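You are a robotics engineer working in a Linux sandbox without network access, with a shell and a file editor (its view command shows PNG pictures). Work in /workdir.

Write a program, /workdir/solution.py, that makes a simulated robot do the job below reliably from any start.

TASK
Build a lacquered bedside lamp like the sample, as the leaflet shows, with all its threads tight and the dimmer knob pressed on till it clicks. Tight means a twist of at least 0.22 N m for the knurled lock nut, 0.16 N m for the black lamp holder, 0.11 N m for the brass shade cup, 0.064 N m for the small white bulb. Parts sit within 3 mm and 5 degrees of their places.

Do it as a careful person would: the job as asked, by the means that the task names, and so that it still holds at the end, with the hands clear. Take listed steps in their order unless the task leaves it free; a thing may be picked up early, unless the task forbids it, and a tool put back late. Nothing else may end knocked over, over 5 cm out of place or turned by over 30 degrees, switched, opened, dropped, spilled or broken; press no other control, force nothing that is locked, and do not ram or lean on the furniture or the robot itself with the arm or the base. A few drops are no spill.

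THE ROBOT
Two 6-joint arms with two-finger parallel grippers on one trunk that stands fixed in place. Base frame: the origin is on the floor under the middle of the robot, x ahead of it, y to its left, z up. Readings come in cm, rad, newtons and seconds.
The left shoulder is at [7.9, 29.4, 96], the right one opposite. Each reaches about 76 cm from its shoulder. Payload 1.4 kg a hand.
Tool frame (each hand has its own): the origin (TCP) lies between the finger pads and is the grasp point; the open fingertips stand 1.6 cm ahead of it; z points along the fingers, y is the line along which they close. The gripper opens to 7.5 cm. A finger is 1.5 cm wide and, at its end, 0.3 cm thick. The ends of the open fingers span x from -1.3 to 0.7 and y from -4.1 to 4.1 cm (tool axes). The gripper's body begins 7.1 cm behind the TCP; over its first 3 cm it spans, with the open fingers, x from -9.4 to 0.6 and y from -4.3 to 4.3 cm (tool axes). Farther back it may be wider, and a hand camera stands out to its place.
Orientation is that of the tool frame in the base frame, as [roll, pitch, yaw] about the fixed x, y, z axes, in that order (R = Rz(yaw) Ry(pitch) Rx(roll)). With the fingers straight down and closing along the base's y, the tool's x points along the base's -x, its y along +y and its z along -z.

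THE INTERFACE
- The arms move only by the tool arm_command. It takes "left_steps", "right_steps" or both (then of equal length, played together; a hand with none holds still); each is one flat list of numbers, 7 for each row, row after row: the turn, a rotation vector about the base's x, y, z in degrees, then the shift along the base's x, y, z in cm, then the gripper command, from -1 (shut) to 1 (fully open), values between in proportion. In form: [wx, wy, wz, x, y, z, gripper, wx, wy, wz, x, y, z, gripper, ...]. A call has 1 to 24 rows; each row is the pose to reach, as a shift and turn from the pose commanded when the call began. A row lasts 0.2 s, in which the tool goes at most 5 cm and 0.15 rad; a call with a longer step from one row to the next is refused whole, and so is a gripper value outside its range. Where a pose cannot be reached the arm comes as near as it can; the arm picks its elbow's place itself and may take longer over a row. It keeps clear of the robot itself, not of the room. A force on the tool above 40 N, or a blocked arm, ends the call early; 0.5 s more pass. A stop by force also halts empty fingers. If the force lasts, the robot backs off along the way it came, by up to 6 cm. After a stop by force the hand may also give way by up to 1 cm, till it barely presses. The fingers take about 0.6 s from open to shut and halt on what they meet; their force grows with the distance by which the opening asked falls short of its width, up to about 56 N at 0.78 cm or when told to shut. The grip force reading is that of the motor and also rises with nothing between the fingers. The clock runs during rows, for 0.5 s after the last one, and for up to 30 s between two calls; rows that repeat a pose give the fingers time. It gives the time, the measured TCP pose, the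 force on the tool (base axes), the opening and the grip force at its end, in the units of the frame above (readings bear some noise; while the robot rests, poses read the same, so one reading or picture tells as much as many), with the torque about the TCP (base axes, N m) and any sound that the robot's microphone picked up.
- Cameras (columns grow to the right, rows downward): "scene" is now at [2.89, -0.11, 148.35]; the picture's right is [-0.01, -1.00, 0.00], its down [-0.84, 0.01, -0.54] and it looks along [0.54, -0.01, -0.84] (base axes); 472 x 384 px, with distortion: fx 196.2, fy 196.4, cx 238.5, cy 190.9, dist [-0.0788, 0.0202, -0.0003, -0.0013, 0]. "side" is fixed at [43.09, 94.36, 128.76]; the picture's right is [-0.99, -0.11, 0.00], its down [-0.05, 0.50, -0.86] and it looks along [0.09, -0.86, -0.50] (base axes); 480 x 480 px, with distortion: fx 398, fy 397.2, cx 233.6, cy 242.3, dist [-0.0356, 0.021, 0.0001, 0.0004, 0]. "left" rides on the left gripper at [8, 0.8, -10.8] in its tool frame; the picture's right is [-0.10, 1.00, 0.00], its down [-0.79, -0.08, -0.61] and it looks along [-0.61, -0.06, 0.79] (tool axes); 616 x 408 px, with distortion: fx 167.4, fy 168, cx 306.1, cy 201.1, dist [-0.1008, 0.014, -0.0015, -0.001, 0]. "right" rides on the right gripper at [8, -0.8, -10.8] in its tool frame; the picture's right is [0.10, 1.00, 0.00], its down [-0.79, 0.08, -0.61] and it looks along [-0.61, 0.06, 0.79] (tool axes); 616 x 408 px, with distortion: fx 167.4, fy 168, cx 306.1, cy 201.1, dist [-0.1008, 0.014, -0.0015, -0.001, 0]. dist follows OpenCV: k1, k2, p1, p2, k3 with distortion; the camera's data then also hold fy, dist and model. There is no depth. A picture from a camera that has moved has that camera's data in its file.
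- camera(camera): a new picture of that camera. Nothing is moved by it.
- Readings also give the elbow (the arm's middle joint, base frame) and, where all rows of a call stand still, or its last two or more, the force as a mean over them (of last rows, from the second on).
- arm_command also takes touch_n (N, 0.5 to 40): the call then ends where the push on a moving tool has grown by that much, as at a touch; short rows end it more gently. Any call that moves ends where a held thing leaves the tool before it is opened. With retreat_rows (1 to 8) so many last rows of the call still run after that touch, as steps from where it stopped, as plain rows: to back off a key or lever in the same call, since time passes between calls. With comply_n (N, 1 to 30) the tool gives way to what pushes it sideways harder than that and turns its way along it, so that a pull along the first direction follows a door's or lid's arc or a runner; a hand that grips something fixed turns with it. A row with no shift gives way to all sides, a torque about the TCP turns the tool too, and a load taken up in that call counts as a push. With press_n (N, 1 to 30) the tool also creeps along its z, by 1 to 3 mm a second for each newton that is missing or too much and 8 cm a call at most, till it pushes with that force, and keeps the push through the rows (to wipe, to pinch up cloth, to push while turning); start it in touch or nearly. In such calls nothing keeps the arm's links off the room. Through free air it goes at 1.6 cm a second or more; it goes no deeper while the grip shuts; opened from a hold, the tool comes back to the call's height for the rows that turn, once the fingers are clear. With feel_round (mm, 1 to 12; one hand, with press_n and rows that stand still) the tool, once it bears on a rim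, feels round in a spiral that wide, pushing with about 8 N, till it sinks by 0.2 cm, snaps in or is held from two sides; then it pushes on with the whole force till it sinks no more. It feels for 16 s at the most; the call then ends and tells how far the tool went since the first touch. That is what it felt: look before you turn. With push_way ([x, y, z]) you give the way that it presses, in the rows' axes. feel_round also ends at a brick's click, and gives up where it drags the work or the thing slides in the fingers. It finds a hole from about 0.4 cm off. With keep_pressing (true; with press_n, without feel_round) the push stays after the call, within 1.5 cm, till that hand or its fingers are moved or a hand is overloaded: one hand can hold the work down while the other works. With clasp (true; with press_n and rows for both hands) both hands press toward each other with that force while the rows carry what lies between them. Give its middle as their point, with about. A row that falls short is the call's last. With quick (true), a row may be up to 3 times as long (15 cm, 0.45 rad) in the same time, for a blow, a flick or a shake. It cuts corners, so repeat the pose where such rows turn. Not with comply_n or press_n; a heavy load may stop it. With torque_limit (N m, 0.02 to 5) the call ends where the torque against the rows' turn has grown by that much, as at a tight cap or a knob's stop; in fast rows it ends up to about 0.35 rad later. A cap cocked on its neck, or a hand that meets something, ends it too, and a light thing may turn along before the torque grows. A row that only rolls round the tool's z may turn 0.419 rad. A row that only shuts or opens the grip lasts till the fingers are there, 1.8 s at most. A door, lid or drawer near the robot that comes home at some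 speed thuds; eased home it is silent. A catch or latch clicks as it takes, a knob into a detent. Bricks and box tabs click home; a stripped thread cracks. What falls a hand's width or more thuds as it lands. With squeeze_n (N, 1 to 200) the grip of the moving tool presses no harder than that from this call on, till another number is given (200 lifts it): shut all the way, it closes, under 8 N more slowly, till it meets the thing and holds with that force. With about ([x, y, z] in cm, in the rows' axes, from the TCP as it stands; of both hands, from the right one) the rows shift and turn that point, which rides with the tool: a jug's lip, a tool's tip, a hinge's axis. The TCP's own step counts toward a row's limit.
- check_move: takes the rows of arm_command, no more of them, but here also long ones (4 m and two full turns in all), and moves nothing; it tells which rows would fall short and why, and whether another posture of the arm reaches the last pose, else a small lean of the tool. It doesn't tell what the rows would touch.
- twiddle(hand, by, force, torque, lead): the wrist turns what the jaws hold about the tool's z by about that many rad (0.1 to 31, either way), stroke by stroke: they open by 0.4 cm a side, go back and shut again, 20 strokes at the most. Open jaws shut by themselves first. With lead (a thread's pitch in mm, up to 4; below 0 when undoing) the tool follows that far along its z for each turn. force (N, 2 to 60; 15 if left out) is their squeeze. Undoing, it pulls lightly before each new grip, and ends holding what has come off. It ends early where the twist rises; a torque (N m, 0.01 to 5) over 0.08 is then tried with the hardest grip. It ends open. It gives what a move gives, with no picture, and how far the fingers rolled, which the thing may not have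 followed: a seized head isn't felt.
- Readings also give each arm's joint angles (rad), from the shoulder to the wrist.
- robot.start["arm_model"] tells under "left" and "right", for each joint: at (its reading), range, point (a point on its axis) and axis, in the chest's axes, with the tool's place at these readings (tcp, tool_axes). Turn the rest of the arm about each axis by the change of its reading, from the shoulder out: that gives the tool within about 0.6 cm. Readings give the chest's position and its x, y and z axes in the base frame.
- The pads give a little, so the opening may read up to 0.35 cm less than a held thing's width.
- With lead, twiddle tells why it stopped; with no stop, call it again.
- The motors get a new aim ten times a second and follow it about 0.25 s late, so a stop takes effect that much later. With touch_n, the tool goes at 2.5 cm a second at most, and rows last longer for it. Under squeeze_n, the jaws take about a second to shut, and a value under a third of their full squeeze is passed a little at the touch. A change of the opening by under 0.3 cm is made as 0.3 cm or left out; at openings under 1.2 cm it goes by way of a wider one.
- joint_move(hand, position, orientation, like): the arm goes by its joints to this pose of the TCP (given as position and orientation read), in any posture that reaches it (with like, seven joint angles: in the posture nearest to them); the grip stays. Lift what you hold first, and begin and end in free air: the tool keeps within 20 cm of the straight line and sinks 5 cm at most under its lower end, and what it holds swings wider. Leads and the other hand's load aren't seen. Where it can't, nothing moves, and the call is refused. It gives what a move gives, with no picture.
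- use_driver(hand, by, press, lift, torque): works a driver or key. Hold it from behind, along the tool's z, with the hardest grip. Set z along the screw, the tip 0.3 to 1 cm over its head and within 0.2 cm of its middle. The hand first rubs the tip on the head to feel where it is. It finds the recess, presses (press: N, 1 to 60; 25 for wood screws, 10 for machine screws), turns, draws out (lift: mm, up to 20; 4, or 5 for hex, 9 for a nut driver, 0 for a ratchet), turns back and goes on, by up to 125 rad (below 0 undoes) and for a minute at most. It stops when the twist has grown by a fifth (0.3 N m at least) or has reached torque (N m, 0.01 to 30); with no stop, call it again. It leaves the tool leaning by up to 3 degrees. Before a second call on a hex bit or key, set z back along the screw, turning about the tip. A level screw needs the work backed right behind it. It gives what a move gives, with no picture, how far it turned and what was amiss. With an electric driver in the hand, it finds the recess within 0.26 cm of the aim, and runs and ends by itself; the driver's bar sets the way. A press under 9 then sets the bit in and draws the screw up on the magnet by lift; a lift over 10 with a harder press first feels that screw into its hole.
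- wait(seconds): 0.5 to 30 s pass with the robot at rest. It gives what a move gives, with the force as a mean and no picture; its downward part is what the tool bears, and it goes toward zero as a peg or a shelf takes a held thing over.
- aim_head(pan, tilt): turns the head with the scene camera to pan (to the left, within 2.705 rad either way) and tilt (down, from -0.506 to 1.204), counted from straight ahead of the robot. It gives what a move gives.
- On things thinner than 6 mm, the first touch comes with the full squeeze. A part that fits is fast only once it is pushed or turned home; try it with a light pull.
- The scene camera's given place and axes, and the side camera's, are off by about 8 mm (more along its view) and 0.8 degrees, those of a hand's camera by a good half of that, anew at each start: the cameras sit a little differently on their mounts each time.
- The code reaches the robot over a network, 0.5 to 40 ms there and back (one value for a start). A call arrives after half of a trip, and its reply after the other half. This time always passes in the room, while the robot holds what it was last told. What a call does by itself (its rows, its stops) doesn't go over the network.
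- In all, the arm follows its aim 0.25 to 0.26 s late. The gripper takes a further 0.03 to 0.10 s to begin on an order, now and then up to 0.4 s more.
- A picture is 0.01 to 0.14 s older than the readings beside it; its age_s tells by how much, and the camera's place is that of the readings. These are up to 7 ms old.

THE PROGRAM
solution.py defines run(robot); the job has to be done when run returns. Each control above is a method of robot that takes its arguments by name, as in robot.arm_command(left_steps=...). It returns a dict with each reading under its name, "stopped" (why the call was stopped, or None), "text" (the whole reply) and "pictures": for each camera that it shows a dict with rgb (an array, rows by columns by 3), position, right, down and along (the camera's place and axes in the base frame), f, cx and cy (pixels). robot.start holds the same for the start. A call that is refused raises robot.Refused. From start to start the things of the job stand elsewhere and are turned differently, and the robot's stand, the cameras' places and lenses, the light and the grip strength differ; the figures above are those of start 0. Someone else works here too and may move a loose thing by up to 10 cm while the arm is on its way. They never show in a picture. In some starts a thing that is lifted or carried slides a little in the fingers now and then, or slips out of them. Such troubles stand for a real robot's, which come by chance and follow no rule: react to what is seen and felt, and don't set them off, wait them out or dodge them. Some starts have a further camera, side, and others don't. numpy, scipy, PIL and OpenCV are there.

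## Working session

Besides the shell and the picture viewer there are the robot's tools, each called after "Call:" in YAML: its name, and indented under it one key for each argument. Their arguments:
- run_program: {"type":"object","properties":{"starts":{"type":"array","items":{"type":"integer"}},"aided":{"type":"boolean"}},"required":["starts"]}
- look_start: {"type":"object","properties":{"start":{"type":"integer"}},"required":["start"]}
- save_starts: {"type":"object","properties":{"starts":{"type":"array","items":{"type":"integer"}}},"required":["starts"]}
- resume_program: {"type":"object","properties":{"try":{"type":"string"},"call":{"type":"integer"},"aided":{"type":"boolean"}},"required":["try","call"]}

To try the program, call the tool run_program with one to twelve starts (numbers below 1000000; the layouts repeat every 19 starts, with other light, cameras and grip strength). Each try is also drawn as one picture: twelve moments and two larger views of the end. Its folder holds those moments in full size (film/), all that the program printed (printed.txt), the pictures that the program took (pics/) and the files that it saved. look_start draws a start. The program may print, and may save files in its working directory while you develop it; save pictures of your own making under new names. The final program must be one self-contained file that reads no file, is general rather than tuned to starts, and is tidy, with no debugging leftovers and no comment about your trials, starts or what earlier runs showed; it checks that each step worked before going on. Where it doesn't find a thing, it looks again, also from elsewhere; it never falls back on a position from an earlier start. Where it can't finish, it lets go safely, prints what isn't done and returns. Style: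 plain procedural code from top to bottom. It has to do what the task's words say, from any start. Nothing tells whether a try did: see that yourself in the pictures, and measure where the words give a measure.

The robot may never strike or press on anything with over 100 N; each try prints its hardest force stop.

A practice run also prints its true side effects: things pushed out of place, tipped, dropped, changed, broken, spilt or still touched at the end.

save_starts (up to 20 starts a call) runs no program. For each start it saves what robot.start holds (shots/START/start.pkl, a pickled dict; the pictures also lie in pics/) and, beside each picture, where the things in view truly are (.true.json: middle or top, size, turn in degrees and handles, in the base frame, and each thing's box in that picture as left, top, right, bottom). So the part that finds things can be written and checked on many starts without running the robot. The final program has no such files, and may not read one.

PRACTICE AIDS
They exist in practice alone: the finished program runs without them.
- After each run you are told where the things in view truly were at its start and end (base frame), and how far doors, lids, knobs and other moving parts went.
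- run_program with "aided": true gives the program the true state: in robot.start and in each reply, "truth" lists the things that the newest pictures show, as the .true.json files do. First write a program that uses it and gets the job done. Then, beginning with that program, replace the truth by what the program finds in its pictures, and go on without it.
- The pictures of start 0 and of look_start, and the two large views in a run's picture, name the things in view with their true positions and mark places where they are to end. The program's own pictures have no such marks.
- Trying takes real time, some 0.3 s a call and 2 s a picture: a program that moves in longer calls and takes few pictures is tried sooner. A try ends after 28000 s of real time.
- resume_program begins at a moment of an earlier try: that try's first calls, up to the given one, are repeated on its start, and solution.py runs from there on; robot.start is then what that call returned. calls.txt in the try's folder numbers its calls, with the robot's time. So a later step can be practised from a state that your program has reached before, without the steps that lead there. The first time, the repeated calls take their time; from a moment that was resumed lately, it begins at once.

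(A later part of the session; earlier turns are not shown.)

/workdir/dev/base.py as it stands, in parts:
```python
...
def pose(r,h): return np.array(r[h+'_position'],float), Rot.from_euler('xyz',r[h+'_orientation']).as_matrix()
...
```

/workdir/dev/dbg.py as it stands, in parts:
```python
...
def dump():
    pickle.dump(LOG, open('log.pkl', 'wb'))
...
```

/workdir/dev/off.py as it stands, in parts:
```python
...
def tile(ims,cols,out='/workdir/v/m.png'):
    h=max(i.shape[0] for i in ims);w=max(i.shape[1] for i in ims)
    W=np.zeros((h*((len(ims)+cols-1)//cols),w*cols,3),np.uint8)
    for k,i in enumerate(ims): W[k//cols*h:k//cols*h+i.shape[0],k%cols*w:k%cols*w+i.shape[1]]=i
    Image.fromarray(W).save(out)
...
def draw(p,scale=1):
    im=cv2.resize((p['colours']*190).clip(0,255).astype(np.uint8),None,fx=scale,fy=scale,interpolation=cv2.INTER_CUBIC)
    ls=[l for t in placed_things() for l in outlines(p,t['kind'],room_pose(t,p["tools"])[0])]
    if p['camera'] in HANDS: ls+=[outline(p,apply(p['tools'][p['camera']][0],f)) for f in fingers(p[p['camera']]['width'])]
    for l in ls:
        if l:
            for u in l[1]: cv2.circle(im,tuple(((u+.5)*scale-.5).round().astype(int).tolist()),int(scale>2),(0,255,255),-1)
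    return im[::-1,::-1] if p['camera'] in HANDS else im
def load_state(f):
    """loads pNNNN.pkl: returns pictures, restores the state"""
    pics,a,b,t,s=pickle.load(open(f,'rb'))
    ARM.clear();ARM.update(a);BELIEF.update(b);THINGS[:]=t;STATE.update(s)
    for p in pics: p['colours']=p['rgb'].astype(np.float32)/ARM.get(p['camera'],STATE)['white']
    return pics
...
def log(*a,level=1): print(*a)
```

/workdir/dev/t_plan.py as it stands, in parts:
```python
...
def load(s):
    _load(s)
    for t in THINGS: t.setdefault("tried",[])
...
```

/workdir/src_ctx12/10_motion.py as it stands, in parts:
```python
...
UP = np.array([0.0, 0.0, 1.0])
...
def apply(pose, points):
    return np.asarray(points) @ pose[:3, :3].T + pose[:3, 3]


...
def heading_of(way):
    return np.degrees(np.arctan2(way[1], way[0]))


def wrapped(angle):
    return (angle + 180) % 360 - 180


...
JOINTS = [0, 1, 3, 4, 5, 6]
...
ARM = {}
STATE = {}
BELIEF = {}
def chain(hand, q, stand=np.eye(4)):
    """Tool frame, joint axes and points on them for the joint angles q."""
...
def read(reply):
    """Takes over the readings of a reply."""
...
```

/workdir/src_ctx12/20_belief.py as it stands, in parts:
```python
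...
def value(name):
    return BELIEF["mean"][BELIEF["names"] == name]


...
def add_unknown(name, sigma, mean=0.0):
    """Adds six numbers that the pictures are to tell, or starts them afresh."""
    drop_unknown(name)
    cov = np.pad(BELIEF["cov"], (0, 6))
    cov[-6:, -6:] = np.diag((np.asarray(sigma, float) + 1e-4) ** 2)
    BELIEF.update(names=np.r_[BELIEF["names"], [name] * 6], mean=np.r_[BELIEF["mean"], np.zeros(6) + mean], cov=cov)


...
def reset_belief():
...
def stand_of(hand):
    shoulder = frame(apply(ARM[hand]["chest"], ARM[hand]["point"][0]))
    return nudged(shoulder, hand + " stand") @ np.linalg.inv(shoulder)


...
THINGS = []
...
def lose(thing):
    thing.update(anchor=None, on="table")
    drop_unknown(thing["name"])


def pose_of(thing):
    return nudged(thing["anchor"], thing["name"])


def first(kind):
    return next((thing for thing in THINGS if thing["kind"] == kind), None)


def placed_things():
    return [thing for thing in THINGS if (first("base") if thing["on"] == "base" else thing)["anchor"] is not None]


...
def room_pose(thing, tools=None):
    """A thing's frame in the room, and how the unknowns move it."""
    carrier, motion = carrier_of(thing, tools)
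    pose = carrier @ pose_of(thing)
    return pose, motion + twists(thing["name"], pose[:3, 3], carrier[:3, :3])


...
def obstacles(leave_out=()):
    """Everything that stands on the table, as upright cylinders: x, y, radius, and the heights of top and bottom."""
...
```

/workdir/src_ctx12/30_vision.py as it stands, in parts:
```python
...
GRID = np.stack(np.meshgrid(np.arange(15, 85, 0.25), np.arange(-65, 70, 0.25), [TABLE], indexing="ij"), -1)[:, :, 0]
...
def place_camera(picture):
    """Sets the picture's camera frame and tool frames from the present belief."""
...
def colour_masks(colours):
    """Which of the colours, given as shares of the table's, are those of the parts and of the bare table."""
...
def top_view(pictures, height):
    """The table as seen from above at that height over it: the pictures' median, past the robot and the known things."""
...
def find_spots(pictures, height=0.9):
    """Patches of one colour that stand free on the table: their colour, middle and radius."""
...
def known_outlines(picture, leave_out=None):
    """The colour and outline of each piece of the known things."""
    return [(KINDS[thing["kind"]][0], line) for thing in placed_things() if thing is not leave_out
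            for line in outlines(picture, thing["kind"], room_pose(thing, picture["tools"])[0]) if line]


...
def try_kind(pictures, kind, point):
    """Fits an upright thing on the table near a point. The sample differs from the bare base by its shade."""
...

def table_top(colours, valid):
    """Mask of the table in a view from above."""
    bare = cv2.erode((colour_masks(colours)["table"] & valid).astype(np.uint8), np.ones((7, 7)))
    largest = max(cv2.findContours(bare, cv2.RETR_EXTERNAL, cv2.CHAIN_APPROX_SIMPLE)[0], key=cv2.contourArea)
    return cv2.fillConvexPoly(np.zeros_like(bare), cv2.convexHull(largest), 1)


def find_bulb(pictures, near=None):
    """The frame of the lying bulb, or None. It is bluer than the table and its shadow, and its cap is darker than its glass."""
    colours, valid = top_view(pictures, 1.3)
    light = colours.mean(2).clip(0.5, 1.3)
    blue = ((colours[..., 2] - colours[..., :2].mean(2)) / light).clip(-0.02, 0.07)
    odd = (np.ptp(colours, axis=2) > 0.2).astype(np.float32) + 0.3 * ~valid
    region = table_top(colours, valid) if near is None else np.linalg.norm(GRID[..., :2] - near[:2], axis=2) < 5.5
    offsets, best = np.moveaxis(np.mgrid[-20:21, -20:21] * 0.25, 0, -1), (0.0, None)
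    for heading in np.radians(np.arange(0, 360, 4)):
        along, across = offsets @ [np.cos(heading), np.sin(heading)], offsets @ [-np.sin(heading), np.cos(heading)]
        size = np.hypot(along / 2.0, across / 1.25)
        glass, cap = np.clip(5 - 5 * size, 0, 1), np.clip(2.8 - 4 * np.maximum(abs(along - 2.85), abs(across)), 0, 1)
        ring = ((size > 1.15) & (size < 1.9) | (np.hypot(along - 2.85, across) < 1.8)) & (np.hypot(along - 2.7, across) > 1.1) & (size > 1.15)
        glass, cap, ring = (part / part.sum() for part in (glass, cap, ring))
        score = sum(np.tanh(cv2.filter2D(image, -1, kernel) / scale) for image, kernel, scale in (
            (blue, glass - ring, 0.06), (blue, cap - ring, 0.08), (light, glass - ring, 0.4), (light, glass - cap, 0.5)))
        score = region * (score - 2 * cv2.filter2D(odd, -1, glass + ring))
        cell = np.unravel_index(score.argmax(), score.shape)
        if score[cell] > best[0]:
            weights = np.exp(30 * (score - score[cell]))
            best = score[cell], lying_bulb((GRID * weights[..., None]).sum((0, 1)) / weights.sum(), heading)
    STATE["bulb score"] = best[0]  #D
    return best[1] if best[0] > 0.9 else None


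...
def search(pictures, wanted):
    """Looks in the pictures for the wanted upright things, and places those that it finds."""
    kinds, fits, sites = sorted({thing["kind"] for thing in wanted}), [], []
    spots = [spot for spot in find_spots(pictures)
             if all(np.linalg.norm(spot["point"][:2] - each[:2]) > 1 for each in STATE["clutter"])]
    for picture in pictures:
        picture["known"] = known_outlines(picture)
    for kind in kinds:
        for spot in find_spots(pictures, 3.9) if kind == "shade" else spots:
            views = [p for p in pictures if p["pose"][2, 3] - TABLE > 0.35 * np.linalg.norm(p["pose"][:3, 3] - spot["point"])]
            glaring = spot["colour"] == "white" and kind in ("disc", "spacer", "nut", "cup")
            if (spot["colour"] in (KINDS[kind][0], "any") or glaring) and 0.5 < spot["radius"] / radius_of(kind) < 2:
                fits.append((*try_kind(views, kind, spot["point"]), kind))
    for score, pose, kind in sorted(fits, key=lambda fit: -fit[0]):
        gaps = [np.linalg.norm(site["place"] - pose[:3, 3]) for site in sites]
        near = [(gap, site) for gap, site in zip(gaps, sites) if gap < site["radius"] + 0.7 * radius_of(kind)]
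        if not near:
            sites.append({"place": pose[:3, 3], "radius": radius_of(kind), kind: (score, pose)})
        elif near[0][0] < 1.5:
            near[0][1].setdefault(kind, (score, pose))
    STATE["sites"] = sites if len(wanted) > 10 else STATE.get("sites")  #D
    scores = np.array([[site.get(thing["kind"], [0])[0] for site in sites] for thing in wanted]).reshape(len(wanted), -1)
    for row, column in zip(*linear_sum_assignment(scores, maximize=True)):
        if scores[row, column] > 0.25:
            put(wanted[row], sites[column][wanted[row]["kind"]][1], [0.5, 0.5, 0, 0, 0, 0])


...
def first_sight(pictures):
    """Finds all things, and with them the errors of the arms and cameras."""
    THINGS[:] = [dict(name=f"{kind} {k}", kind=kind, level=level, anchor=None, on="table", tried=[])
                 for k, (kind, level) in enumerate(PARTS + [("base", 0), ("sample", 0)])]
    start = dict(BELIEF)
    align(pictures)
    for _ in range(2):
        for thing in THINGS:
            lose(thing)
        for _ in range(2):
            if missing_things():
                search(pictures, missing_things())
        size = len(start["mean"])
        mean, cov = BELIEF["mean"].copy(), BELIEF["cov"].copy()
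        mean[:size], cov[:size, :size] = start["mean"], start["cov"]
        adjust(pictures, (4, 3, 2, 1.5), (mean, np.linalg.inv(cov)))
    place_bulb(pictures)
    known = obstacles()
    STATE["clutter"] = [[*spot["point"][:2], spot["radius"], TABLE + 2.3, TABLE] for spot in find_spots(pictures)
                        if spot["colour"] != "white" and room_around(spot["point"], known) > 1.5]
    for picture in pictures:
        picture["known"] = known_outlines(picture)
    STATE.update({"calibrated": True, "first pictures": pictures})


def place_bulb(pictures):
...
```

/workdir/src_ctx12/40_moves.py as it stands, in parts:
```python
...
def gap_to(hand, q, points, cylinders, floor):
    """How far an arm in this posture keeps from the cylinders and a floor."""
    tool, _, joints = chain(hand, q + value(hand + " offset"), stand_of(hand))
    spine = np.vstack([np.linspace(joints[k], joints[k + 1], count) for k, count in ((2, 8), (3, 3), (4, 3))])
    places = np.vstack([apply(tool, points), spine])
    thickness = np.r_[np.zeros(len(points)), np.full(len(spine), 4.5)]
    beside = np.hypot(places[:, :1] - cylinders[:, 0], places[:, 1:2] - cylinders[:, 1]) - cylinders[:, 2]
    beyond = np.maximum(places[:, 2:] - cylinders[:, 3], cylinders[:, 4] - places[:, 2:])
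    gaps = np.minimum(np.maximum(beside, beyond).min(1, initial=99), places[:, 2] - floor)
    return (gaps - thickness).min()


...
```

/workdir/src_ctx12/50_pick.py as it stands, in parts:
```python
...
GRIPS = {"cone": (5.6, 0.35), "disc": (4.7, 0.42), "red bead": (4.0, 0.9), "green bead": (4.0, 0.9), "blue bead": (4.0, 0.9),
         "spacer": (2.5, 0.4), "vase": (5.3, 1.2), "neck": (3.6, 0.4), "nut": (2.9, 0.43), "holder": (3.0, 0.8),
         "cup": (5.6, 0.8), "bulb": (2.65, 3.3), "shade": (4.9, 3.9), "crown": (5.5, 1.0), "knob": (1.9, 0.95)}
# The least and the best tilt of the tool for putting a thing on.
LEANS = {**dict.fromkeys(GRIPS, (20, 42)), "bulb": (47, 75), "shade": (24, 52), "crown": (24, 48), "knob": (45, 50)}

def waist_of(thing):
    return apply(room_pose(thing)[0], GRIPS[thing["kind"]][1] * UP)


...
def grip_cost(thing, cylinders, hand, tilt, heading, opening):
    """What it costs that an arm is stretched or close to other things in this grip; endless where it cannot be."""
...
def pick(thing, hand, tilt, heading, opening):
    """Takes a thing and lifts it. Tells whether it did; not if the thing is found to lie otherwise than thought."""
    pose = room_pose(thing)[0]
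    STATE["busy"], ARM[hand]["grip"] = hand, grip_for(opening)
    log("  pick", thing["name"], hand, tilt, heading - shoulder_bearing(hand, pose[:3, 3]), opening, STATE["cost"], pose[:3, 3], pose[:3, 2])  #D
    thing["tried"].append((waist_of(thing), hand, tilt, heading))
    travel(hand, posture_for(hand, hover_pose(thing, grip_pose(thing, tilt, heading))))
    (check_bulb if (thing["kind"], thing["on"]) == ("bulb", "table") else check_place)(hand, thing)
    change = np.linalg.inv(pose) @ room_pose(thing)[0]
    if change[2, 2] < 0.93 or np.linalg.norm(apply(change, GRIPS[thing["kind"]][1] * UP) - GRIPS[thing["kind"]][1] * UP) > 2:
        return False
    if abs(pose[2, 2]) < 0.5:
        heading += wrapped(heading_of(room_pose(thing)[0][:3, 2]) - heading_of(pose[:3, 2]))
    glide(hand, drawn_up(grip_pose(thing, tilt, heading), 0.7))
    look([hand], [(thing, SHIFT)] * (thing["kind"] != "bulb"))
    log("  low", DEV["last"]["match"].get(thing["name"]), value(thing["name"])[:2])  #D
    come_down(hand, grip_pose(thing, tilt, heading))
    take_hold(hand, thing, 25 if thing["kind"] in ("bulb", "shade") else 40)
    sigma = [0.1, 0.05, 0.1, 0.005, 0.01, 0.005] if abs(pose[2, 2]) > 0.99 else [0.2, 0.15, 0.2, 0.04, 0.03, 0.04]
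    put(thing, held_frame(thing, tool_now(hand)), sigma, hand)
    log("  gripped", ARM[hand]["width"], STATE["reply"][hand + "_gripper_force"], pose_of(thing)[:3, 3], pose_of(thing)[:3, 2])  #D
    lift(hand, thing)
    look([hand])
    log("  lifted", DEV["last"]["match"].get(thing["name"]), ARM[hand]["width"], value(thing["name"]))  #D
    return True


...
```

```bash
cd /workdir; cat > dev/t_lean.py <<'E'
import sys; sys.path.insert(0,'/workdir/dev')
from off import *
pics=load_state(sorted(glob.glob('/workdir/runs/031_start98/p0879.pkl'))[0])
L=pickle.load(open('/workdir/runs/031_start98/log.pkl','rb'))
for c,name,kw,r,cmd in L:
    if c in (876,878,880,890,903,905):
        q=np.array(r['right_joint angles'])[JOINTS]
        tool,axes,pts=chain('right',q+value('right offset'),stand_of('right'))
        print(c,q,'tool',tool[:3,3],'\n',pts[2:].round(1).tolist(),'left',r['left_position'],r['left_elbow'])
print(obstacles().round(1)); print(ARM['right']['range'])
print([ (t['name'],room_pose(t)[0][:3,3].round(1)) for t in placed_things() if t['on']=='table'])
tile([draw(p,2) for p in pics],1)
E
python3 dev/t_lean.py; ls runs/031_start98/film runs/031_start98/p08* | head -60
```

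```text
876 [ 0.588  0.654  1.695  0.752  1.738 -1.365] tool [ 42.342 -14.817  80.938] 
 [[21.0, -19.9, 116.8], [39.3, -8.2, 104.0], [42.6, -6.2, 96.5], [39.6, -8.8, 93.1]] left [24.01, 43.38, 99.3] [3.39, 28.31, 121.88]
878 [ 0.604  0.744  1.698  0.688  1.735 -1.292] tool [ 41.696 -14.401  77.494] 
 [[22.4, -18.7, 115.3], [39.5, -7.4, 100.5], [42.5, -5.4, 92.9], [39.5, -8.2, 89.6]] left [24.0, 43.38, 99.3] [3.39, 28.31, 121.88]
880 [ 0.602  0.742  1.696  0.686  1.737 -1.29 ] tool [ 41.867 -14.412  77.613] 
 [[22.4, -18.7, 115.3], [39.5, -7.4, 100.6], [42.6, -5.4, 93.1], [39.6, -8.2, 89.7]] left [24.0, 43.38, 99.3] [3.39, 28.31, 121.88]
890 [ 0.604  0.747  1.709  0.648  1.731 -1.29 ] tool [ 42.029 -14.104  77.083] 
 [[22.4, -18.6, 115.2], [39.3, -7.5, 100.2], [42.6, -5.4, 92.7], [39.6, -8.1, 89.3]] left [23.97, 43.37, 99.3] [3.39, 28.31, 121.88]
903 [ 0.606  0.747  1.709  0.637  1.731 -1.288] tool [ 42.201 -13.894  77.068] 
 [[22.4, -18.6, 115.2], [39.3, -7.4, 100.2], [42.6, -5.3, 92.7], [39.6, -8.0, 89.3]] left [23.95, 43.37, 99.31] [3.39, 28.31, 121.88]
905 [ 0.609  0.677  1.667  0.77   1.733 -1.278] tool [ 41.829 -14.003  80.651] 
 [[21.2, -19.3, 116.4], [39.3, -7.2, 103.7], [42.5, -5.2, 96.2], [39.5, -7.9, 92.8]] left [23.94, 43.37, 99.31] [3.39, 28.31, 121.88]
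[[ 77.8  11.7   4.1  76.3  74. ]
 [ 72.   24.1   1.3  76.3  74. ]
 [ 71.3 -51.6   1.2  76.3  74. ]
 [ 37.7 -33.9   3.4  76.3  74. ]
 [ 29.9 -62.1   1.3  76.3  74. ]
 [ 71.  -50.9   1.   76.3  74. ]
 [ 16.8 -50.9   0.6  76.3  74. ]
 [ 84.2  39.6   0.7  76.3  74. ]
 [ 78.1  11.6   4.5  76.3  74. ]
 [ 72.8  24.3   1.9  76.3  74. ]
 [ 70.1  34.4   0.8  76.3  74. ]
 [ 69.2  42.5   0.9  76.3  74. ]
 [ 72.6 -52.8   3.   76.3  74. ]
 [ 37.6 -33.8   3.6  76.3  74. ]
 [ 34.5 -61.6   1.5  76.3  74. ]
 [ 29.8 -62.    1.5  76.3  74. ]
 [ 22.4 -60.5   3.   76.3  74. ]
 [ 49.   -0.7   2.9  78.3  74. ]
 [ 49.   -0.6   2.4  79.1  74. ]
 [ 48.9  -0.6   2.1  81.   74. ]
 [ 49.   -0.7   1.3  81.7  74. ]
 [ 49.   -0.6   2.8  84.9  74. ]
 [ 49.   -0.7   1.3  85.7  74. ]
 [ 49.   -0.7   2.1  87.5  74. ]
 [ 49.   -0.6   2.4  88.3  74. ]
 [ 49.   -0.6   2.1  90.2  74. ]
 [ 49.   -0.7   1.9  91.6  74. ]
 [ 49.   -0.6   1.5  92.5  74. ]
 [ 49.   -0.7   1.6  93.9  74. ]
 [ 49.   -0.7   1.2  96.   74. ]
 [ 49.   -0.7   2.8  95.3  74. ]
 [ 41.6 -13.9   2.4  76.6  74. ]
 [ 42.6 -16.8   0.9  75.9  74. ]
 [ 53.3 -29.8   2.6  81.7  74. ]
 [ 48.4  11.9   2.9  76.1  74. ]
 [ 48.4  11.9   2.2  74.7  74. ]
 [ 59.2   3.9   1.   75.1  74. ]
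 [ 49.   -0.7   6.8  76.5  74. ]
 [ 49.   -0.7   0.5  93.5  74. ]
 [ 62.7 -46.6   6.8  76.5  74. ]
 [ 62.7 -46.6   2.9 105.   74. ]]
[[-2.583  3.019]
 [-1.536  2.059]
 [ 0.035  3.054]
 [-1.536  1.536]
 [ 0.035  3.107]
 [-2.059  2.059]]
[('bulb 13', array([ 42.8, -17.5,  75.3])), ('shade 14', array([ 53.3, -29.8,  74. ])), ('crown 15', array([48.4, 11.9, 74. ])), ('knob 16', array([59.2,  3.9, 74. ])), ('base 17', array([49. , -0.7, 74. ])), ('sample 18', array([ 62.7, -46.6,  74. ]))]
runs/031_start98/p0814.pkl
runs/031_start98/p0818.pkl
runs/031_start98/p0853.pkl
runs/031_start98/p0855.pkl
runs/031_start98/p0857.pkl
runs/031_start98/p0865.pkl
runs/031_start98/p0877.pkl
runs/031_start98/p0879.pkl

runs/031_start98/film:
00_0s.png
01_45s.png
02_126s.png
03_215s.png
04_330s.png
05_508s.png
06_698s.png
07_914s.png
08_1127s.png
09_1396s.png
10_1668s.png
11_1979s.png
```

```bash
cd /workdir; grep -nE "bulb|TROUBLE|missing" runs/031_start108/full.txt | grep -v follow | cut -c1-200 | head -40; grep -nE "missing" runs/031_start113/full.txt; ls runs/031_start113/p00* runs/031_start113/p01*; cat dev/t_fb.py; cat dev/mkstates.py
```

```text
1:29 missing []
61:88 TROUBLE green bead 2 170.2 the green bead is not where it was
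616:851   pick bulb 13 right -14 -10.56 4.45 0.34 [ 34.93 -22.5   75.3 ] [1.   0.07 0.  ]
618:854   bulb 1.63 [ 38.22 -22.27  75.3 ] (array([ 33.06, -20.67,  75.3 ]), -12.0) [-5.   -1.   18.21]
619:854   pick bulb 13 right -14 -35.2 4.45 0.88 [ 29.54 -19.93  75.3 ] [ 0.98 -0.21  0.  ]
621:856   bulb 1.22 [ 32.76 -20.61  75.3 ] (array([ 32.97, -20.47,  75.3 ]), 176.0) [-4.89  0.06 17.96]
622:856   pick bulb 13 right 2 -20.92 4.45 3.38 [ 36.56 -20.72  75.3 ] [-1.    0.07  0.  ]
623:858   bulb 1.44 [ 33.27 -20.49  75.3 ] (array([ 32.53, -15.29,  75.3 ]), 16.0) [-8.47 -0.3  16.08]
624:858   pick bulb 13 right -14 -14.76 4.45 2.86 [ 29.07 -16.28  75.3 ] [0.96 0.28 0.  ]
626:860   bulb 1.34 [ 32.24 -15.37  75.3 ] (array([ 32.65, -19.65,  75.3 ]), -36.0) [-4.49 -2.21 18.2 ]
627:860   pick bulb 13 right -14 -63.74 4.45 2.66 [ 29.74 -17.53  75.3 ] [ 0.81 -0.59  0.  ]
629:862   bulb 1.38 [ 32.4  -19.47  75.3 ] (array([ 32.36, -14.09,  75.3 ]), -51.57) [-4.56  2.24 17.87]
630:862   pick bulb 13 left 14 8.13 3.65 5.58 [ 30.12 -11.27  75.3 ] [ 0.62 -0.78  0.  ]
633:866   bulb 1.27 [ 32.17 -13.86  75.3 ] (array([ 35.74, -16.83,  75.3 ]), 108.0) [-5.76  8.28 13.91]
634:866   pick bulb 13 right -14 90.45 4.45 2.52 [ 36.85 -20.25  75.3 ] [-0.31  0.95  0.  ]
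636:871   bulb 2.47 [ 35.83 -17.12  75.3 ] (array([ 38.42, -21.86,  75.3 ]), 17.57) [ 2.36 -4.65 18.  ]
637:871 TROUBLE bulb 13 1542.8 no hand gets a good hold of the bulb
638:904   pick bulb 13 right -14 -10.46 4.45 1.7 [ 35.07 -22.51  75.3 ] [1.   0.07 0.  ]
639:906   bulb 1.62 [ 38.36 -22.28  75.3 ] (array([ 33.23, -20.59,  75.3 ]), -8.12) [-4.71 -1.31 18.03]
640:906   pick bulb 13 right -26 -30.9 4.45 3.34 [ 29.67 -20.08  75.3 ] [ 0.99 -0.14  0.  ]
642:908   bulb 1.29 [ 32.93 -20.54  75.3 ] (array([ 32.73, -20.99,  75.3 ]), -176.0) [-2.01 -0.75 18.97]
643:908   pick bulb 13 right 10 -13.01 4.45 4.81 [ 36.32 -20.74  75.3 ] [-1.   -0.07  0.  ]
644:910   bulb 1.38 [ 33.03 -20.97  75.3 ] (array([ 31.84, -16.27,  75.3 ]), 44.0) [-9.97 -1.59 14.85]
645:910   pick bulb 13 right -14 18.19 4.45 1.59 [ 29.25 -18.77  75.3 ] [0.72 0.69 0.  ]
646:912   bulb 1.37 [ 31.62 -16.48  75.3 ] (array([ 33.01, -21.32,  75.3 ]), 158.09) [-2.98 -4.18 18.27]
647:912   pick bulb 13 right 22 -35.51 4.45 5.06 [ 36.35 -22.67  75.3 ] [-0.93  0.37  0.  ]
648:914   bulb 1.86 [ 33.29 -21.44  75.3 ] (array([ 38.49, -22.09,  75.3 ]), 12.71) [-11.74   3.78  12.66]
649:914   pick bulb 13 right -26 -1.11 4.45 2.63 [ 34.98 -22.88  75.3 ] [0.98 0.22 0.  ]
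650:916   bulb 1.9 [ 38.19 -22.16  75.3 ] (array([ 38.55, -21.86,  75.3 ]), 17.18) [-1.66 -1.05 19.03]
796:1094    tight bulb 13 1086 42 12 [-0.05  0.02  0.    0.07  0.07  0.14  0.15  0.16  0.33  0.32] 
798:1098 == checkpoint bulb 13 call 1098 t 1967.6 real 5650
1:29 missing ['shade']
2:56 missing ['shade']
3:85 missing []
runs/031_start113/p0029.pkl
runs/031_start113/p0056.pkl
runs/031_start113/p0085.pkl
runs/031_start113/p0087.pkl
runs/031_start113/p0119.pkl
runs/031_start113/p0121.pkl
runs/031_start113/p0123.pkl
runs/031_start113/p0131.pkl
runs/031_start113/p0137.pkl
runs/031_start113/p0145.pkl
runs/031_start113/p0152.pkl
runs/031_start113/p0155.pkl
runs/031_start113/p0157.pkl
runs/031_start113/p0164.pkl
runs/031_start113/p0168.pkl
runs/031_start113/p0182.pkl
runs/031_start113/p0184.pkl
runs/031_start113/p0186.pkl
runs/031_start113/p0192.pkl
runs/031_start113/p0197.pkl
import sys; sys.path.insert(0,'/workdir/dev')
from off import *
import os
for d in sorted(glob.glob('/workdir/runs/027_start*')):
    fs=sorted(glob.glob(d+'/p*.pkl'),key=os.path.getsize)
    big=[f for f in sorted(glob.glob(d+'/p*.pkl')) if os.path.getsize(f)>5e6]
    if not big: print(d,'none'); continue
    pics=load_state(big[0]); b=first('bulb'); old=waist_of(b) if b['anchor'] is not None else None
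    lose(b)
    pose=find_bulb(pics)
    print(d[-8:],big[0][-9:],len(pics),old, None if pose is None else apply(pose,3.3*UP), STATE['bulb score'],flush=True)
import sys; sys.path.insert(0,'/workdir/dev')
from off import *
import off
off.log=lambda *a,**k: None
for s in map(int,sys.argv[1:]):
    t=time.time(); pics=survey_pictures(s); first_sight(pics)
    print('start',s,round(time.time()-t),*check(s),'bulb',round(float(STATE['bulb score']),2),flush=True)
    pickle.dump(pics,open(f'/tmp/fp{s}.pkl','wb'))
    pickle.dump((ARM,BELIEF,THINGS,{k:v for k,v in STATE.items() if k not in('robot','first pictures','sites')}),open(f'/workdir/dev/st{s}.pkl','wb'))
```

```bash
cd /workdir; cat > dev/t_b3.py <<'E'
import sys; sys.path.insert(0,'/workdir/dev')
from off import *
ims=[]
for f in ('0854','0906','0916'):
    pics=load_state(f'/workdir/runs/031_start108/p{f}.pkl')
    col,valid=top_view(pics,1.3)
    im=(col*170).clip(0,255).astype(np.uint8); im[~valid]=(60,0,60)
    x0,y0=int((28-15)*4),int((-34+65)*4)
    ims.append(cv2.resize(im[x0:x0+90,y0:y0+100][::-1,::-1],None,fx=4,fy=4,interpolation=cv2.INTER_NEAREST))
pics=load_state('/workdir/runs/031_start113/p0029.pkl')
for h in (0.9,3.9,7):
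    col,valid=top_view(pics,h)
    im=(col*170).clip(0,255).astype(np.uint8); im[~valid]=(60,0,60)
    x0,y0=int((34-15)*4),int((-31+65)*4)
    ims.append(cv2.resize(im[x0:x0+90,y0:y0+100][::-1,::-1],None,fx=4,fy=4,interpolation=cv2.INTER_NEAREST))
    print(h,[(s['colour'],s['point'][:2].round(1),round(s['radius'],1)) for s in find_spots(pics,h) if np.linalg.norm(s['point'][:2]-[45.1,-18.3])<8])
print([(t['kind'],pose_of(t)[:2,3].round(1)) for t in placed_things() if np.linalg.norm(pose_of(t)[:2,3]-[45.1,-18.3])<14], [c for c in STATE['clutter'] if np.hypot(c[0]-45,c[1]+18)<9])
for p in pics: p['known']=known_outlines(p)
print(try_kind(pics,'shade',np.array([45.1,-18.3,74])))
tile(ims,3)
E
python3 dev/t_b3.py
```

```text
0.9 [('yellow', array([ 45.3, -18.1]), np.float64(3.4)), ('white', array([ 47.4, -25.6]), np.float64(0.7)), ('any', array([ 45.3, -18.1]), np.float64(3.7))]
3.9 [('yellow', array([ 44.6, -16.2]), np.float64(4.3)), ('any', array([ 44.5, -15.8]), np.float64(5.0))]
7 [('yellow', array([ 43.9, -17.6]), np.float64(3.3)), ('any', array([ 43.7, -17. ]), np.float64(3.8))]
[('cup', array([45.3, -8.3]))] [[np.float64(45.28871617731721), np.float64(-18.054476108232585), np.float64(3.3939415148578984), 76.3, 74.0], [np.float64(45.272514187021955), np.float64(-18.058475203552923), np.float64(3.6658758172259347), 76.3, 74.0]]
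(np.float64(0.5539175775000053), array([[  1.   ,   0.   ,   0.   ,  44.523],
       [  0.   ,   1.   ,   0.   , -17.952],
       [  0.   ,   0.   ,   1.   ,  74.   ],
       [  0.   ,   0.   ,   0.   ,   1.   ]]))
```

View /workdir/v/m.png

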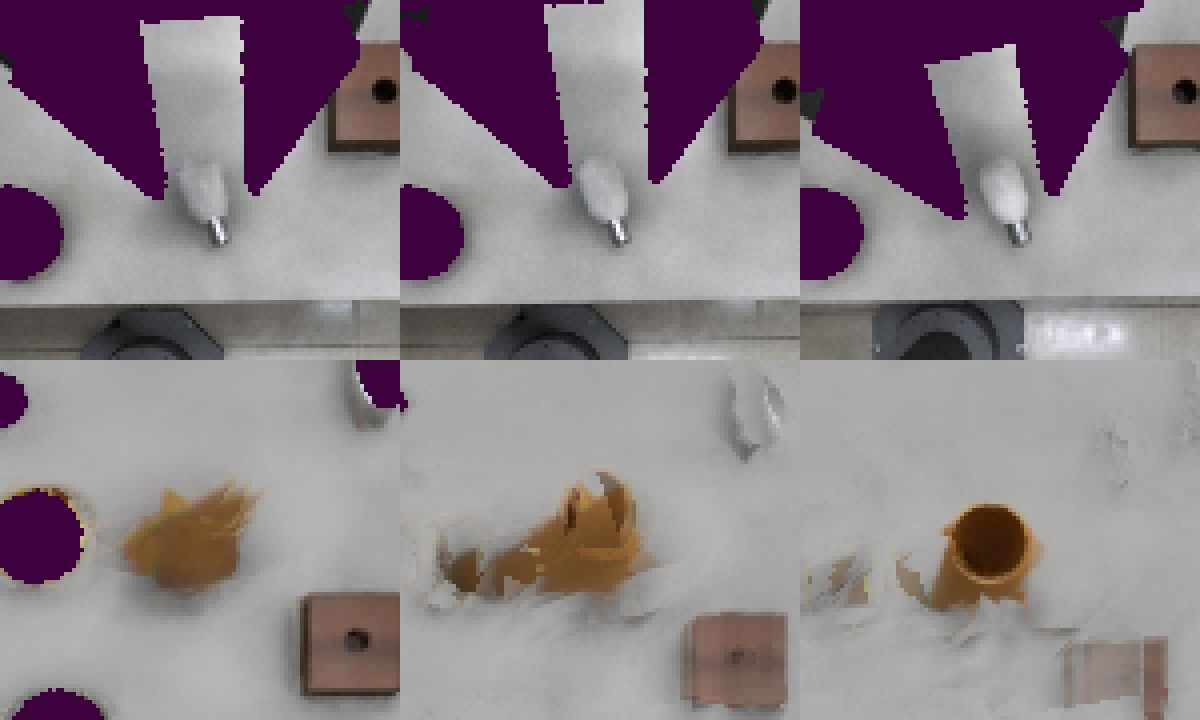

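```bash
cd /workdir; python3 - <<'E'
import re
def sub(f,a,b):
    s=open(f).read(); assert s.count(a)==1,(f,a,s.count(a)); open(f,'w').write(s.replace(a,b))
sub('src/30_vision.py','''def table_top(colours, valid):
    """Mask of the table in a view from above."""
''','''def table_top(pictures):
    """Mask of the table in a view from above."""
    colours, valid = top_view(pictures, 1.3)
''')
sub('src/30_vision.py','cv2.convexHull(largest), 1)\n','cv2.convexHull(largest), 1) > 0\n')
sub('src/30_vision.py','''    colours, valid = top_view(pictures, 1.3)
    light = colours.mean(2)''','''    colours, valid = top_view(pictures, 1.3)
    colours[~STATE["table top"]] = 1
    light = colours.mean(2)''')
sub('src/30_vision.py','''    region = table_top(colours, valid) if near is None else np.linalg.norm(GRID[..., :2] - near[:2], axis=2) < 5.5
''','''    region = STATE["table top"] & (near is None or np.linalg.norm(GRID[..., :2] - near[:2], axis=2) < 5.5)
''')
sub('src/30_vision.py','''    place_bulb(pictures)
    known = obstacles()''','''    STATE["table top"] = table_top(pictures)
    place_bulb(pictures)
    known = obstacles()''')
sub('src/30_vision.py','''        for spot in find_spots(pictures, 3.9) if kind == "shade" else spots:
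''','''        for spot in spots + (find_spots(pictures, 3.9) + find_spots(pictures, 7) if kind == "shade" else []):
''')
sub('src/40_moves.py','''    thickness = np.r_[np.zeros(len(points)), np.full(len(spine), 4.5)]
''','''    thickness = np.repeat([0, 4.5, 5.8], [len(points), 8, 6])
''')
sub('src/50_pick.py','''    if change[2, 2] < 0.93 or np.linalg.norm(apply(change, GRIPS[thing["kind"]][1] * UP) - GRIPS[thing["kind"]][1] * UP) > 2:
        return False
    if abs(pose[2, 2]) < 0.5:
        heading += wrapped(heading_of(room_pose(thing)[0][:3, 2]) - heading_of(pose[:3, 2]))
''','''    turned, shifted = np.linalg.norm(change[:2, 2]), np.linalg.norm(waist_of(thing) - thing["tried"][-1][0])
    if abs(pose[2, 2]) < 0.5:
        heading += wrapped(heading_of(room_pose(thing)[0][:3, 2]) - heading_of(pose[:3, 2]))
    if change[2, 2] < 0.93 or shifted > 2:
        return False
    if (turned > 0.1 or shifted > 0.5) and grip_cost(thing, obstacles([thing["name"]]), hand, tilt, heading, opening) == np.inf:
        return False
''')
sub('src/50_pick.py','''LEANS = {**dict.fromkeys(GRIPS, (20, 42)), "bulb"''','''LEANS = {**dict.fromkeys(GRIPS, (20, 42)), "cone": (20, 50), "bulb"''')
E
cat > dev/t_fs.py <<'E'
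"""first_sight again on logged first surveys"""
import sys; sys.path.insert(0,'/workdir/dev')
from off import *
import off
off.log=lambda *a,**k: None
from camlib import truth
f=sys.argv[1]; s=int(f.split('start')[1].split('/')[0])
pics=load_state(f); old=[(t['kind'],waist_of(t) if t['level'] else pose_of(t)[:3,3]) for t in placed_things()]
wob={n:np.sqrt([1e-6,.49e-6,.49e-6,1.44e-6,2.25e-6,1.44e-6]) for n in set(BELIEF['names']) if n.startswith('wobble')}
reset_belief()
for n,sg in wob.items(): add_unknown(n,sg)
for p in pics: place_camera(p)
t0=time.time(); first_sight(pics)
new=[(t['kind'],waist_of(t) if t['level'] else pose_of(t)[:3,3]) for t in placed_things()]
d=[(k,round(min([np.linalg.norm(p-q) for kk,q in old if kk==k],default=99),1)) for k,p in new]
m=STATE['table top']; xs=GRID[...,0][m]; ys=GRID[...,1][m]
print(f,s%19,round(time.time()-t0),'missing',[t['kind'] for t in THINGS if t['anchor'] is None],'changed',[x for x in d if x[1]>0.3],'bulb',round(float(STATE['bulb score']),2),'table',xs.min(),GRID[:,260,0][m[:,260]].min(),xs.max(),ys.min(),ys.max(),flush=True)
if len(sys.argv)>2: pickle.dump((ARM,BELIEF,THINGS,{k:v for k,v in STATE.items() if k not in('robot','first pictures','sites')}),open(f'/workdir/dev/st{s%19}.pkl','wb'))
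E
nproc; ls runs/031_start*/p002[0-9].pkl runs/027_start*/p002[0-9].pkl runs/024_start*/p002[0-9].pkl runs/031_start113/p0056.pkl 2>/dev/null | wc -l; time (ls runs/031_start*/p002[0-9].pkl runs/027_start*/p002[0-9].pkl runs/031_start113/p0056.pkl| OMP_NUM_THREADS=1 xargs -P $(nproc) -I{} python3 dev/t_fs.py {} save 2>&1 | tail -40)
```

```text
2
23
runs/027_start10/p0029.pkl 10 32 missing [] changed [] bulb 2.27 table 15.0 17.75 84.75 -65.0 59.0
runs/027_start1/p0029.pkl 1 43 missing [] changed [] bulb 2.31 table 15.0 18.75 84.75 -65.0 58.25
runs/027_start11/p0029.pkl 11 47 missing [] changed [] bulb 2.4 table 15.0 17.5 84.75 -65.0 63.75
runs/027_start12/p0029.pkl 12 49 missing [] changed [] bulb 2.22 table 15.0 18.25 84.75 -65.0 58.0
runs/027_start15/p0029.pkl 15 51 missing [] changed [] bulb 2.23 table 31.25 31.75 84.75 -65.0 68.0
runs/027_start2/p0029.pkl 2 44 missing [] changed [] bulb 2.47 table 15.0 19.0 84.75 -65.0 58.25
runs/027_start4/p0029.pkl 4 32 missing [] changed [] bulb 2.57 table 15.0 19.25 84.75 -65.0 58.75
runs/027_start3/p0029.pkl 3 50 missing [] changed [] bulb 2.3 table 15.0 18.0 84.75 -65.0 58.75
runs/027_start6/p0029.pkl 6 35 missing [] changed [] bulb 2.18 table 19.75 20.25 84.75 -65.0 63.25
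runs/027_start7/p0029.pkl 7 38 missing [] changed [] bulb 1.95 table 15.0 18.0 84.75 -65.0 63.0
runs/027_start8/p0029.pkl 8 37 missing [] changed [] bulb 2.26 table 15.0 16.5 84.75 -65.0 63.5
runs/027_start9/p0029.pkl 9 36 missing [] changed [] bulb 2.37 table 15.0 17.75 84.75 -65.0 63.5
runs/031_start100/p0029.pkl 5 40 missing [] changed [] bulb 2.41 table 15.0 15.5 84.75 -65.0 57.5
runs/031_start102/p0029.pkl 7 36 missing [] changed [] bulb 2.25 table 15.0 18.0 84.75 -65.0 63.25
runs/031_start104/p0029.pkl 9 36 missing [] changed [] bulb 2.39 table 15.0 17.5 84.75 -65.0 63.75
runs/031_start105/p0029.pkl 10 35 missing [] changed [] bulb 2.41 table 15.0 17.75 84.75 -65.0 58.75
runs/031_start108/p0029.pkl 13 37 missing [] changed [] bulb 2.21 table 15.0 19.25 84.75 -65.0 59.25
runs/031_start111/p0029.pkl 16 39 missing [] changed [] bulb 2.54 table 15.0 17.75 84.75 -65.0 58.75
runs/031_start112/p0029.pkl 17 39 missing [] changed [] bulb 2.51 table 15.0 15.0 84.75 -65.0 50.0
runs/031_start113/p0029.pkl 18 38 missing [] changed [('shade', 99)] bulb 2.82 table 15.0 17.75 84.75 -65.0 63.75
runs/031_start113/p0056.pkl 18 38 missing [] changed [('shade', 99)] bulb 2.77 table 15.0 18.0 84.75 -65.0 63.75
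runs/031_start95/p0029.pkl 0 41 missing [] changed [] bulb 2.47 table 15.0 19.25 84.75 -65.0 63.25
runs/031_start98/p0029.pkl 3 35 missing [] changed [] bulb 2.35 table 15.0 18.25 84.75 -65.0 58.0
real	7m55.064s
user	11m22.973s
sys	0m9.570s
```

```bash
cd /workdir; cat > dev/t_b4.py <<'E'
import sys; sys.path.insert(0,'/workdir/dev')
from off import *
ims=[]
for f in ('031_start108/p0029','031_start112/p0029','027_start15/p0029','031_start100/p0029'):
    pics=load_state(f'/workdir/runs/{f}.pkl')
    col,valid=top_view(pics,0)
    im=(col*170).clip(0,255).astype(np.uint8); im[~valid]=(60,0,60)
    m=colour_masks(col)['table']&valid
    ims+=[im[::-1,::-1],np.repeat(m[::-1,::-1,None],3,2).astype(np.uint8)*200]
tile(ims,2)
E
python3 dev/t_b4.py
```

```text
(no output)
```

View /workdir/v/m.png

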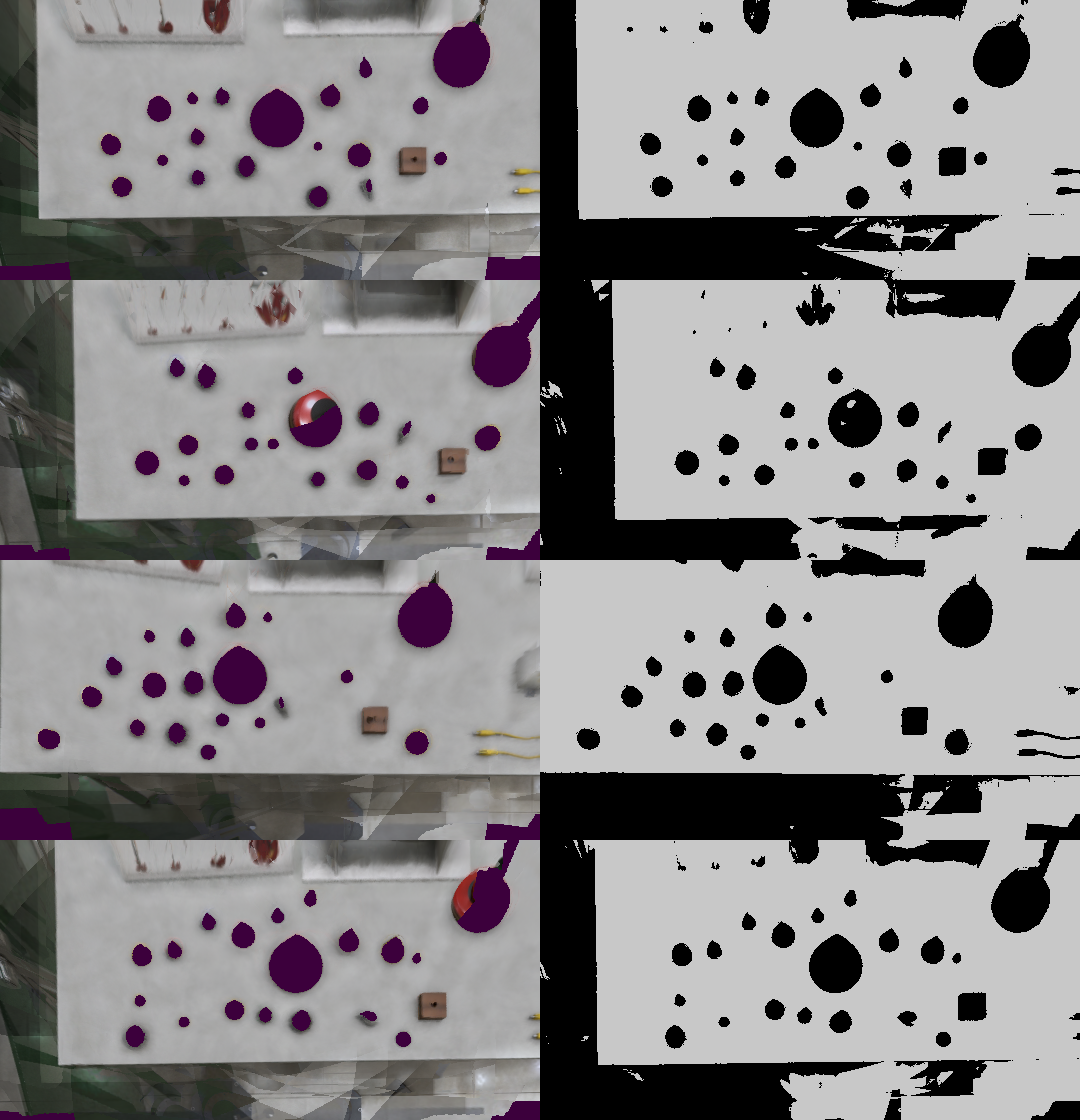

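```bash
cd /workdir; python3 - <<'E'
def sub(f,a,b):
    s=open(f).read(); assert s.count(a)==1,(f,a,s.count(a)); open(f,'w').write(s.replace(a,b))
sub('src/30_vision.py','''    """Mask of the table in a view from above."""
    colours, valid = top_view(pictures, 1.3)
    bare = cv2.erode((colour_masks(colours)["table"] & valid).astype(np.uint8), np.ones((7, 7)))
''','''    """Mask of the table in a view from above. It begins at the first row that is nearly all bare; the floor may be as grey."""
    colours, valid = top_view(pictures, 0)
    bare = colour_masks(colours)["table"] & valid
    bare[:np.argmax(bare[:, 100:400].mean(1) > 0.8)] = False
    bare = cv2.erode(bare.astype(np.uint8), np.ones((11, 11)))
''')
E
cat > dev/t_b5.py <<'E'
import sys; sys.path.insert(0,'/workdir/dev')
from off import *
import re,os
for d in sys.argv[1:]:
    pics=load_state(d+'/p0029.pkl'); m=STATE['table top']=table_top(pics)
    b=first('bulb'); old=waist_of(b); lose(b); pose=find_bulb(pics)
    print(d[5:],'edge',[GRID[:,k,0][m[:,k]].min() for k in (100,260,400)],'y',GRID[...,1][m].min(),GRID[...,1][m].max(),'survey',old[:2].round(1),(apply(pose,3.3*UP)-old)[:2].round(1),round(float(STATE['bulb score']),2),flush=True)
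    for c,sc,near in re.findall(r'^(\d+)   bulb ([\d.]+) \[(.*?)\]',open(d+'/full.txt').read(),re.M):
        f=f'{d}/p{int(c):04d}.pkl'
        if not os.path.exists(f): continue
        pics=load_state(f); STATE['table top']=m; near=np.array(near.split(),float)
        if np.linalg.norm(near[:2]-old[:2])>4: continue
        pose=find_bulb(pics,near); print('    ',c,sc,'->',round(float(STATE['bulb score']),2),None if pose is None else ((apply(pose,3.3*UP)-near)[:2].round(1),round(heading_of(pose[:3,2]))),flush=True)
E
time (ls -d runs/031_start{108,112,100,98,102,104,105,111,95,113} runs/027_start15 runs/027_start6| OMP_NUM_THREADS=1 xargs -P 2 -n 6 sh -c 'python3 dev/t_b5.py "$@" > /tmp/b5_$$.txt 2>&1' _ ; cat /tmp/b5_*.txt; rm /tmp/b5_*)
```

```text
027_start15 edge [np.float64(33.0), np.float64(33.0), np.float64(33.0)] y -65.0 69.75 survey [48.7 -0.6] [0. 0.] 2.23
     865 1.99 -> 1.99 (array([0.2, 0.5]), 12)
027_start6 edge [np.float64(21.5), np.float64(21.5), np.float64(21.5)] y -65.0 63.75 survey [54.7 -8. ] [-0. -0.] 2.18
     864 2.86 -> 2.86 (array([-0.6,  0.3]), 136)
031_start100 edge [np.float64(31.0), np.float64(31.0), np.float64(31.0)] y -65.0 56.25 survey [ 40.6 -22.4] [ 0. -0.] 2.41
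     836 2.59 -> 2.59 (array([-0.4, -0. ]), -112)
031_start102 edge [np.float64(26.5), np.float64(26.5), np.float64(26.5)] y -65.0 63.75 survey [ 39.1 -20.2] [ 0. -0.] 2.26
     790 1.95 -> 1.95 (array([0.3, 0. ]), -172)
031_start104 edge [np.float64(26.25), np.float64(26.25), np.float64(26.25)] y -65.0 64.5 survey [65.2 -7.8] [0. 0.] 2.39
     744 2.36 -> 0.77 None
031_start105 edge [np.float64(26.5), np.float64(26.5), np.float64(26.5)] y -65.0 59.25 survey [ 40.8 -26.3] [ 0. -0.] 2.41
     786 1.72 -> 1.72 (array([-0.4,  0.4]), -24)
     788 1.67 -> 1.67 (array([ 0.6, -0.4]), 168)
     790 1.53 -> 1.53 (array([ 0.5, -0. ]), 180)
031_start108 edge [np.float64(32.5), np.float64(32.5), np.float64(32.5)] y -65.0 59.5 survey [ 38.1 -22.3] [ 0. -0.] 2.21
     854 1.63 -> 1.23 (array([-0. ,  0.4]), 12)
     906 1.62 -> 1.5 (array([-0.2,  0.4]), 12)
     916 1.9 -> 1.9 (array([-0.1,  0.1]), 12)
031_start111 edge [np.float64(26.0), np.float64(26.0), np.float64(26.0)] y -65.0 59.25 survey [ 29.7 -32. ] [0. 0.] 2.53
     767 2.52 -> 2.52 (array([-0.2,  0.3]), 80)
031_start112 edge [np.float64(27.25), np.float64(27.25), np.float64(27.25)] y -65.0 50.5 survey [ 47.1 -31.4] [-0. -0.] 2.51
     829 1.98 -> 1.98 (array([-0.4,  0.6]), -16)
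031_start113 edge [np.float64(27.0), np.float64(27.0), np.float64(27.0)] y -65.0 64.25 survey [ 55.6 -29.9] [-0.  0.] 2.8
     859 2.6 -> 2.6 (array([0.1, 0.3]), -160)
031_start95 edge [np.float64(32.25), np.float64(32.25), np.float64(32.25)] y -65.0 63.75 survey [ 44.8 -37.9] [0. 0.] 2.47
     800 1.81 -> 1.81 (array([-0.7,  0.7]), -16)
031_start98 edge [np.float64(26.5), np.float64(26.5), np.float64(26.5)] y -65.0 58.25 survey [ 48.  -12.9] [0. 0.] 2.35
     818 2.3 -> 2.3 (array([-0.5,  0.2]), -120)
     855 2.23 -> 2.23 (array([-0.4,  0.7]), -128)
real	1m8.716s
user	1m49.999s
sys	0m1.182s
```

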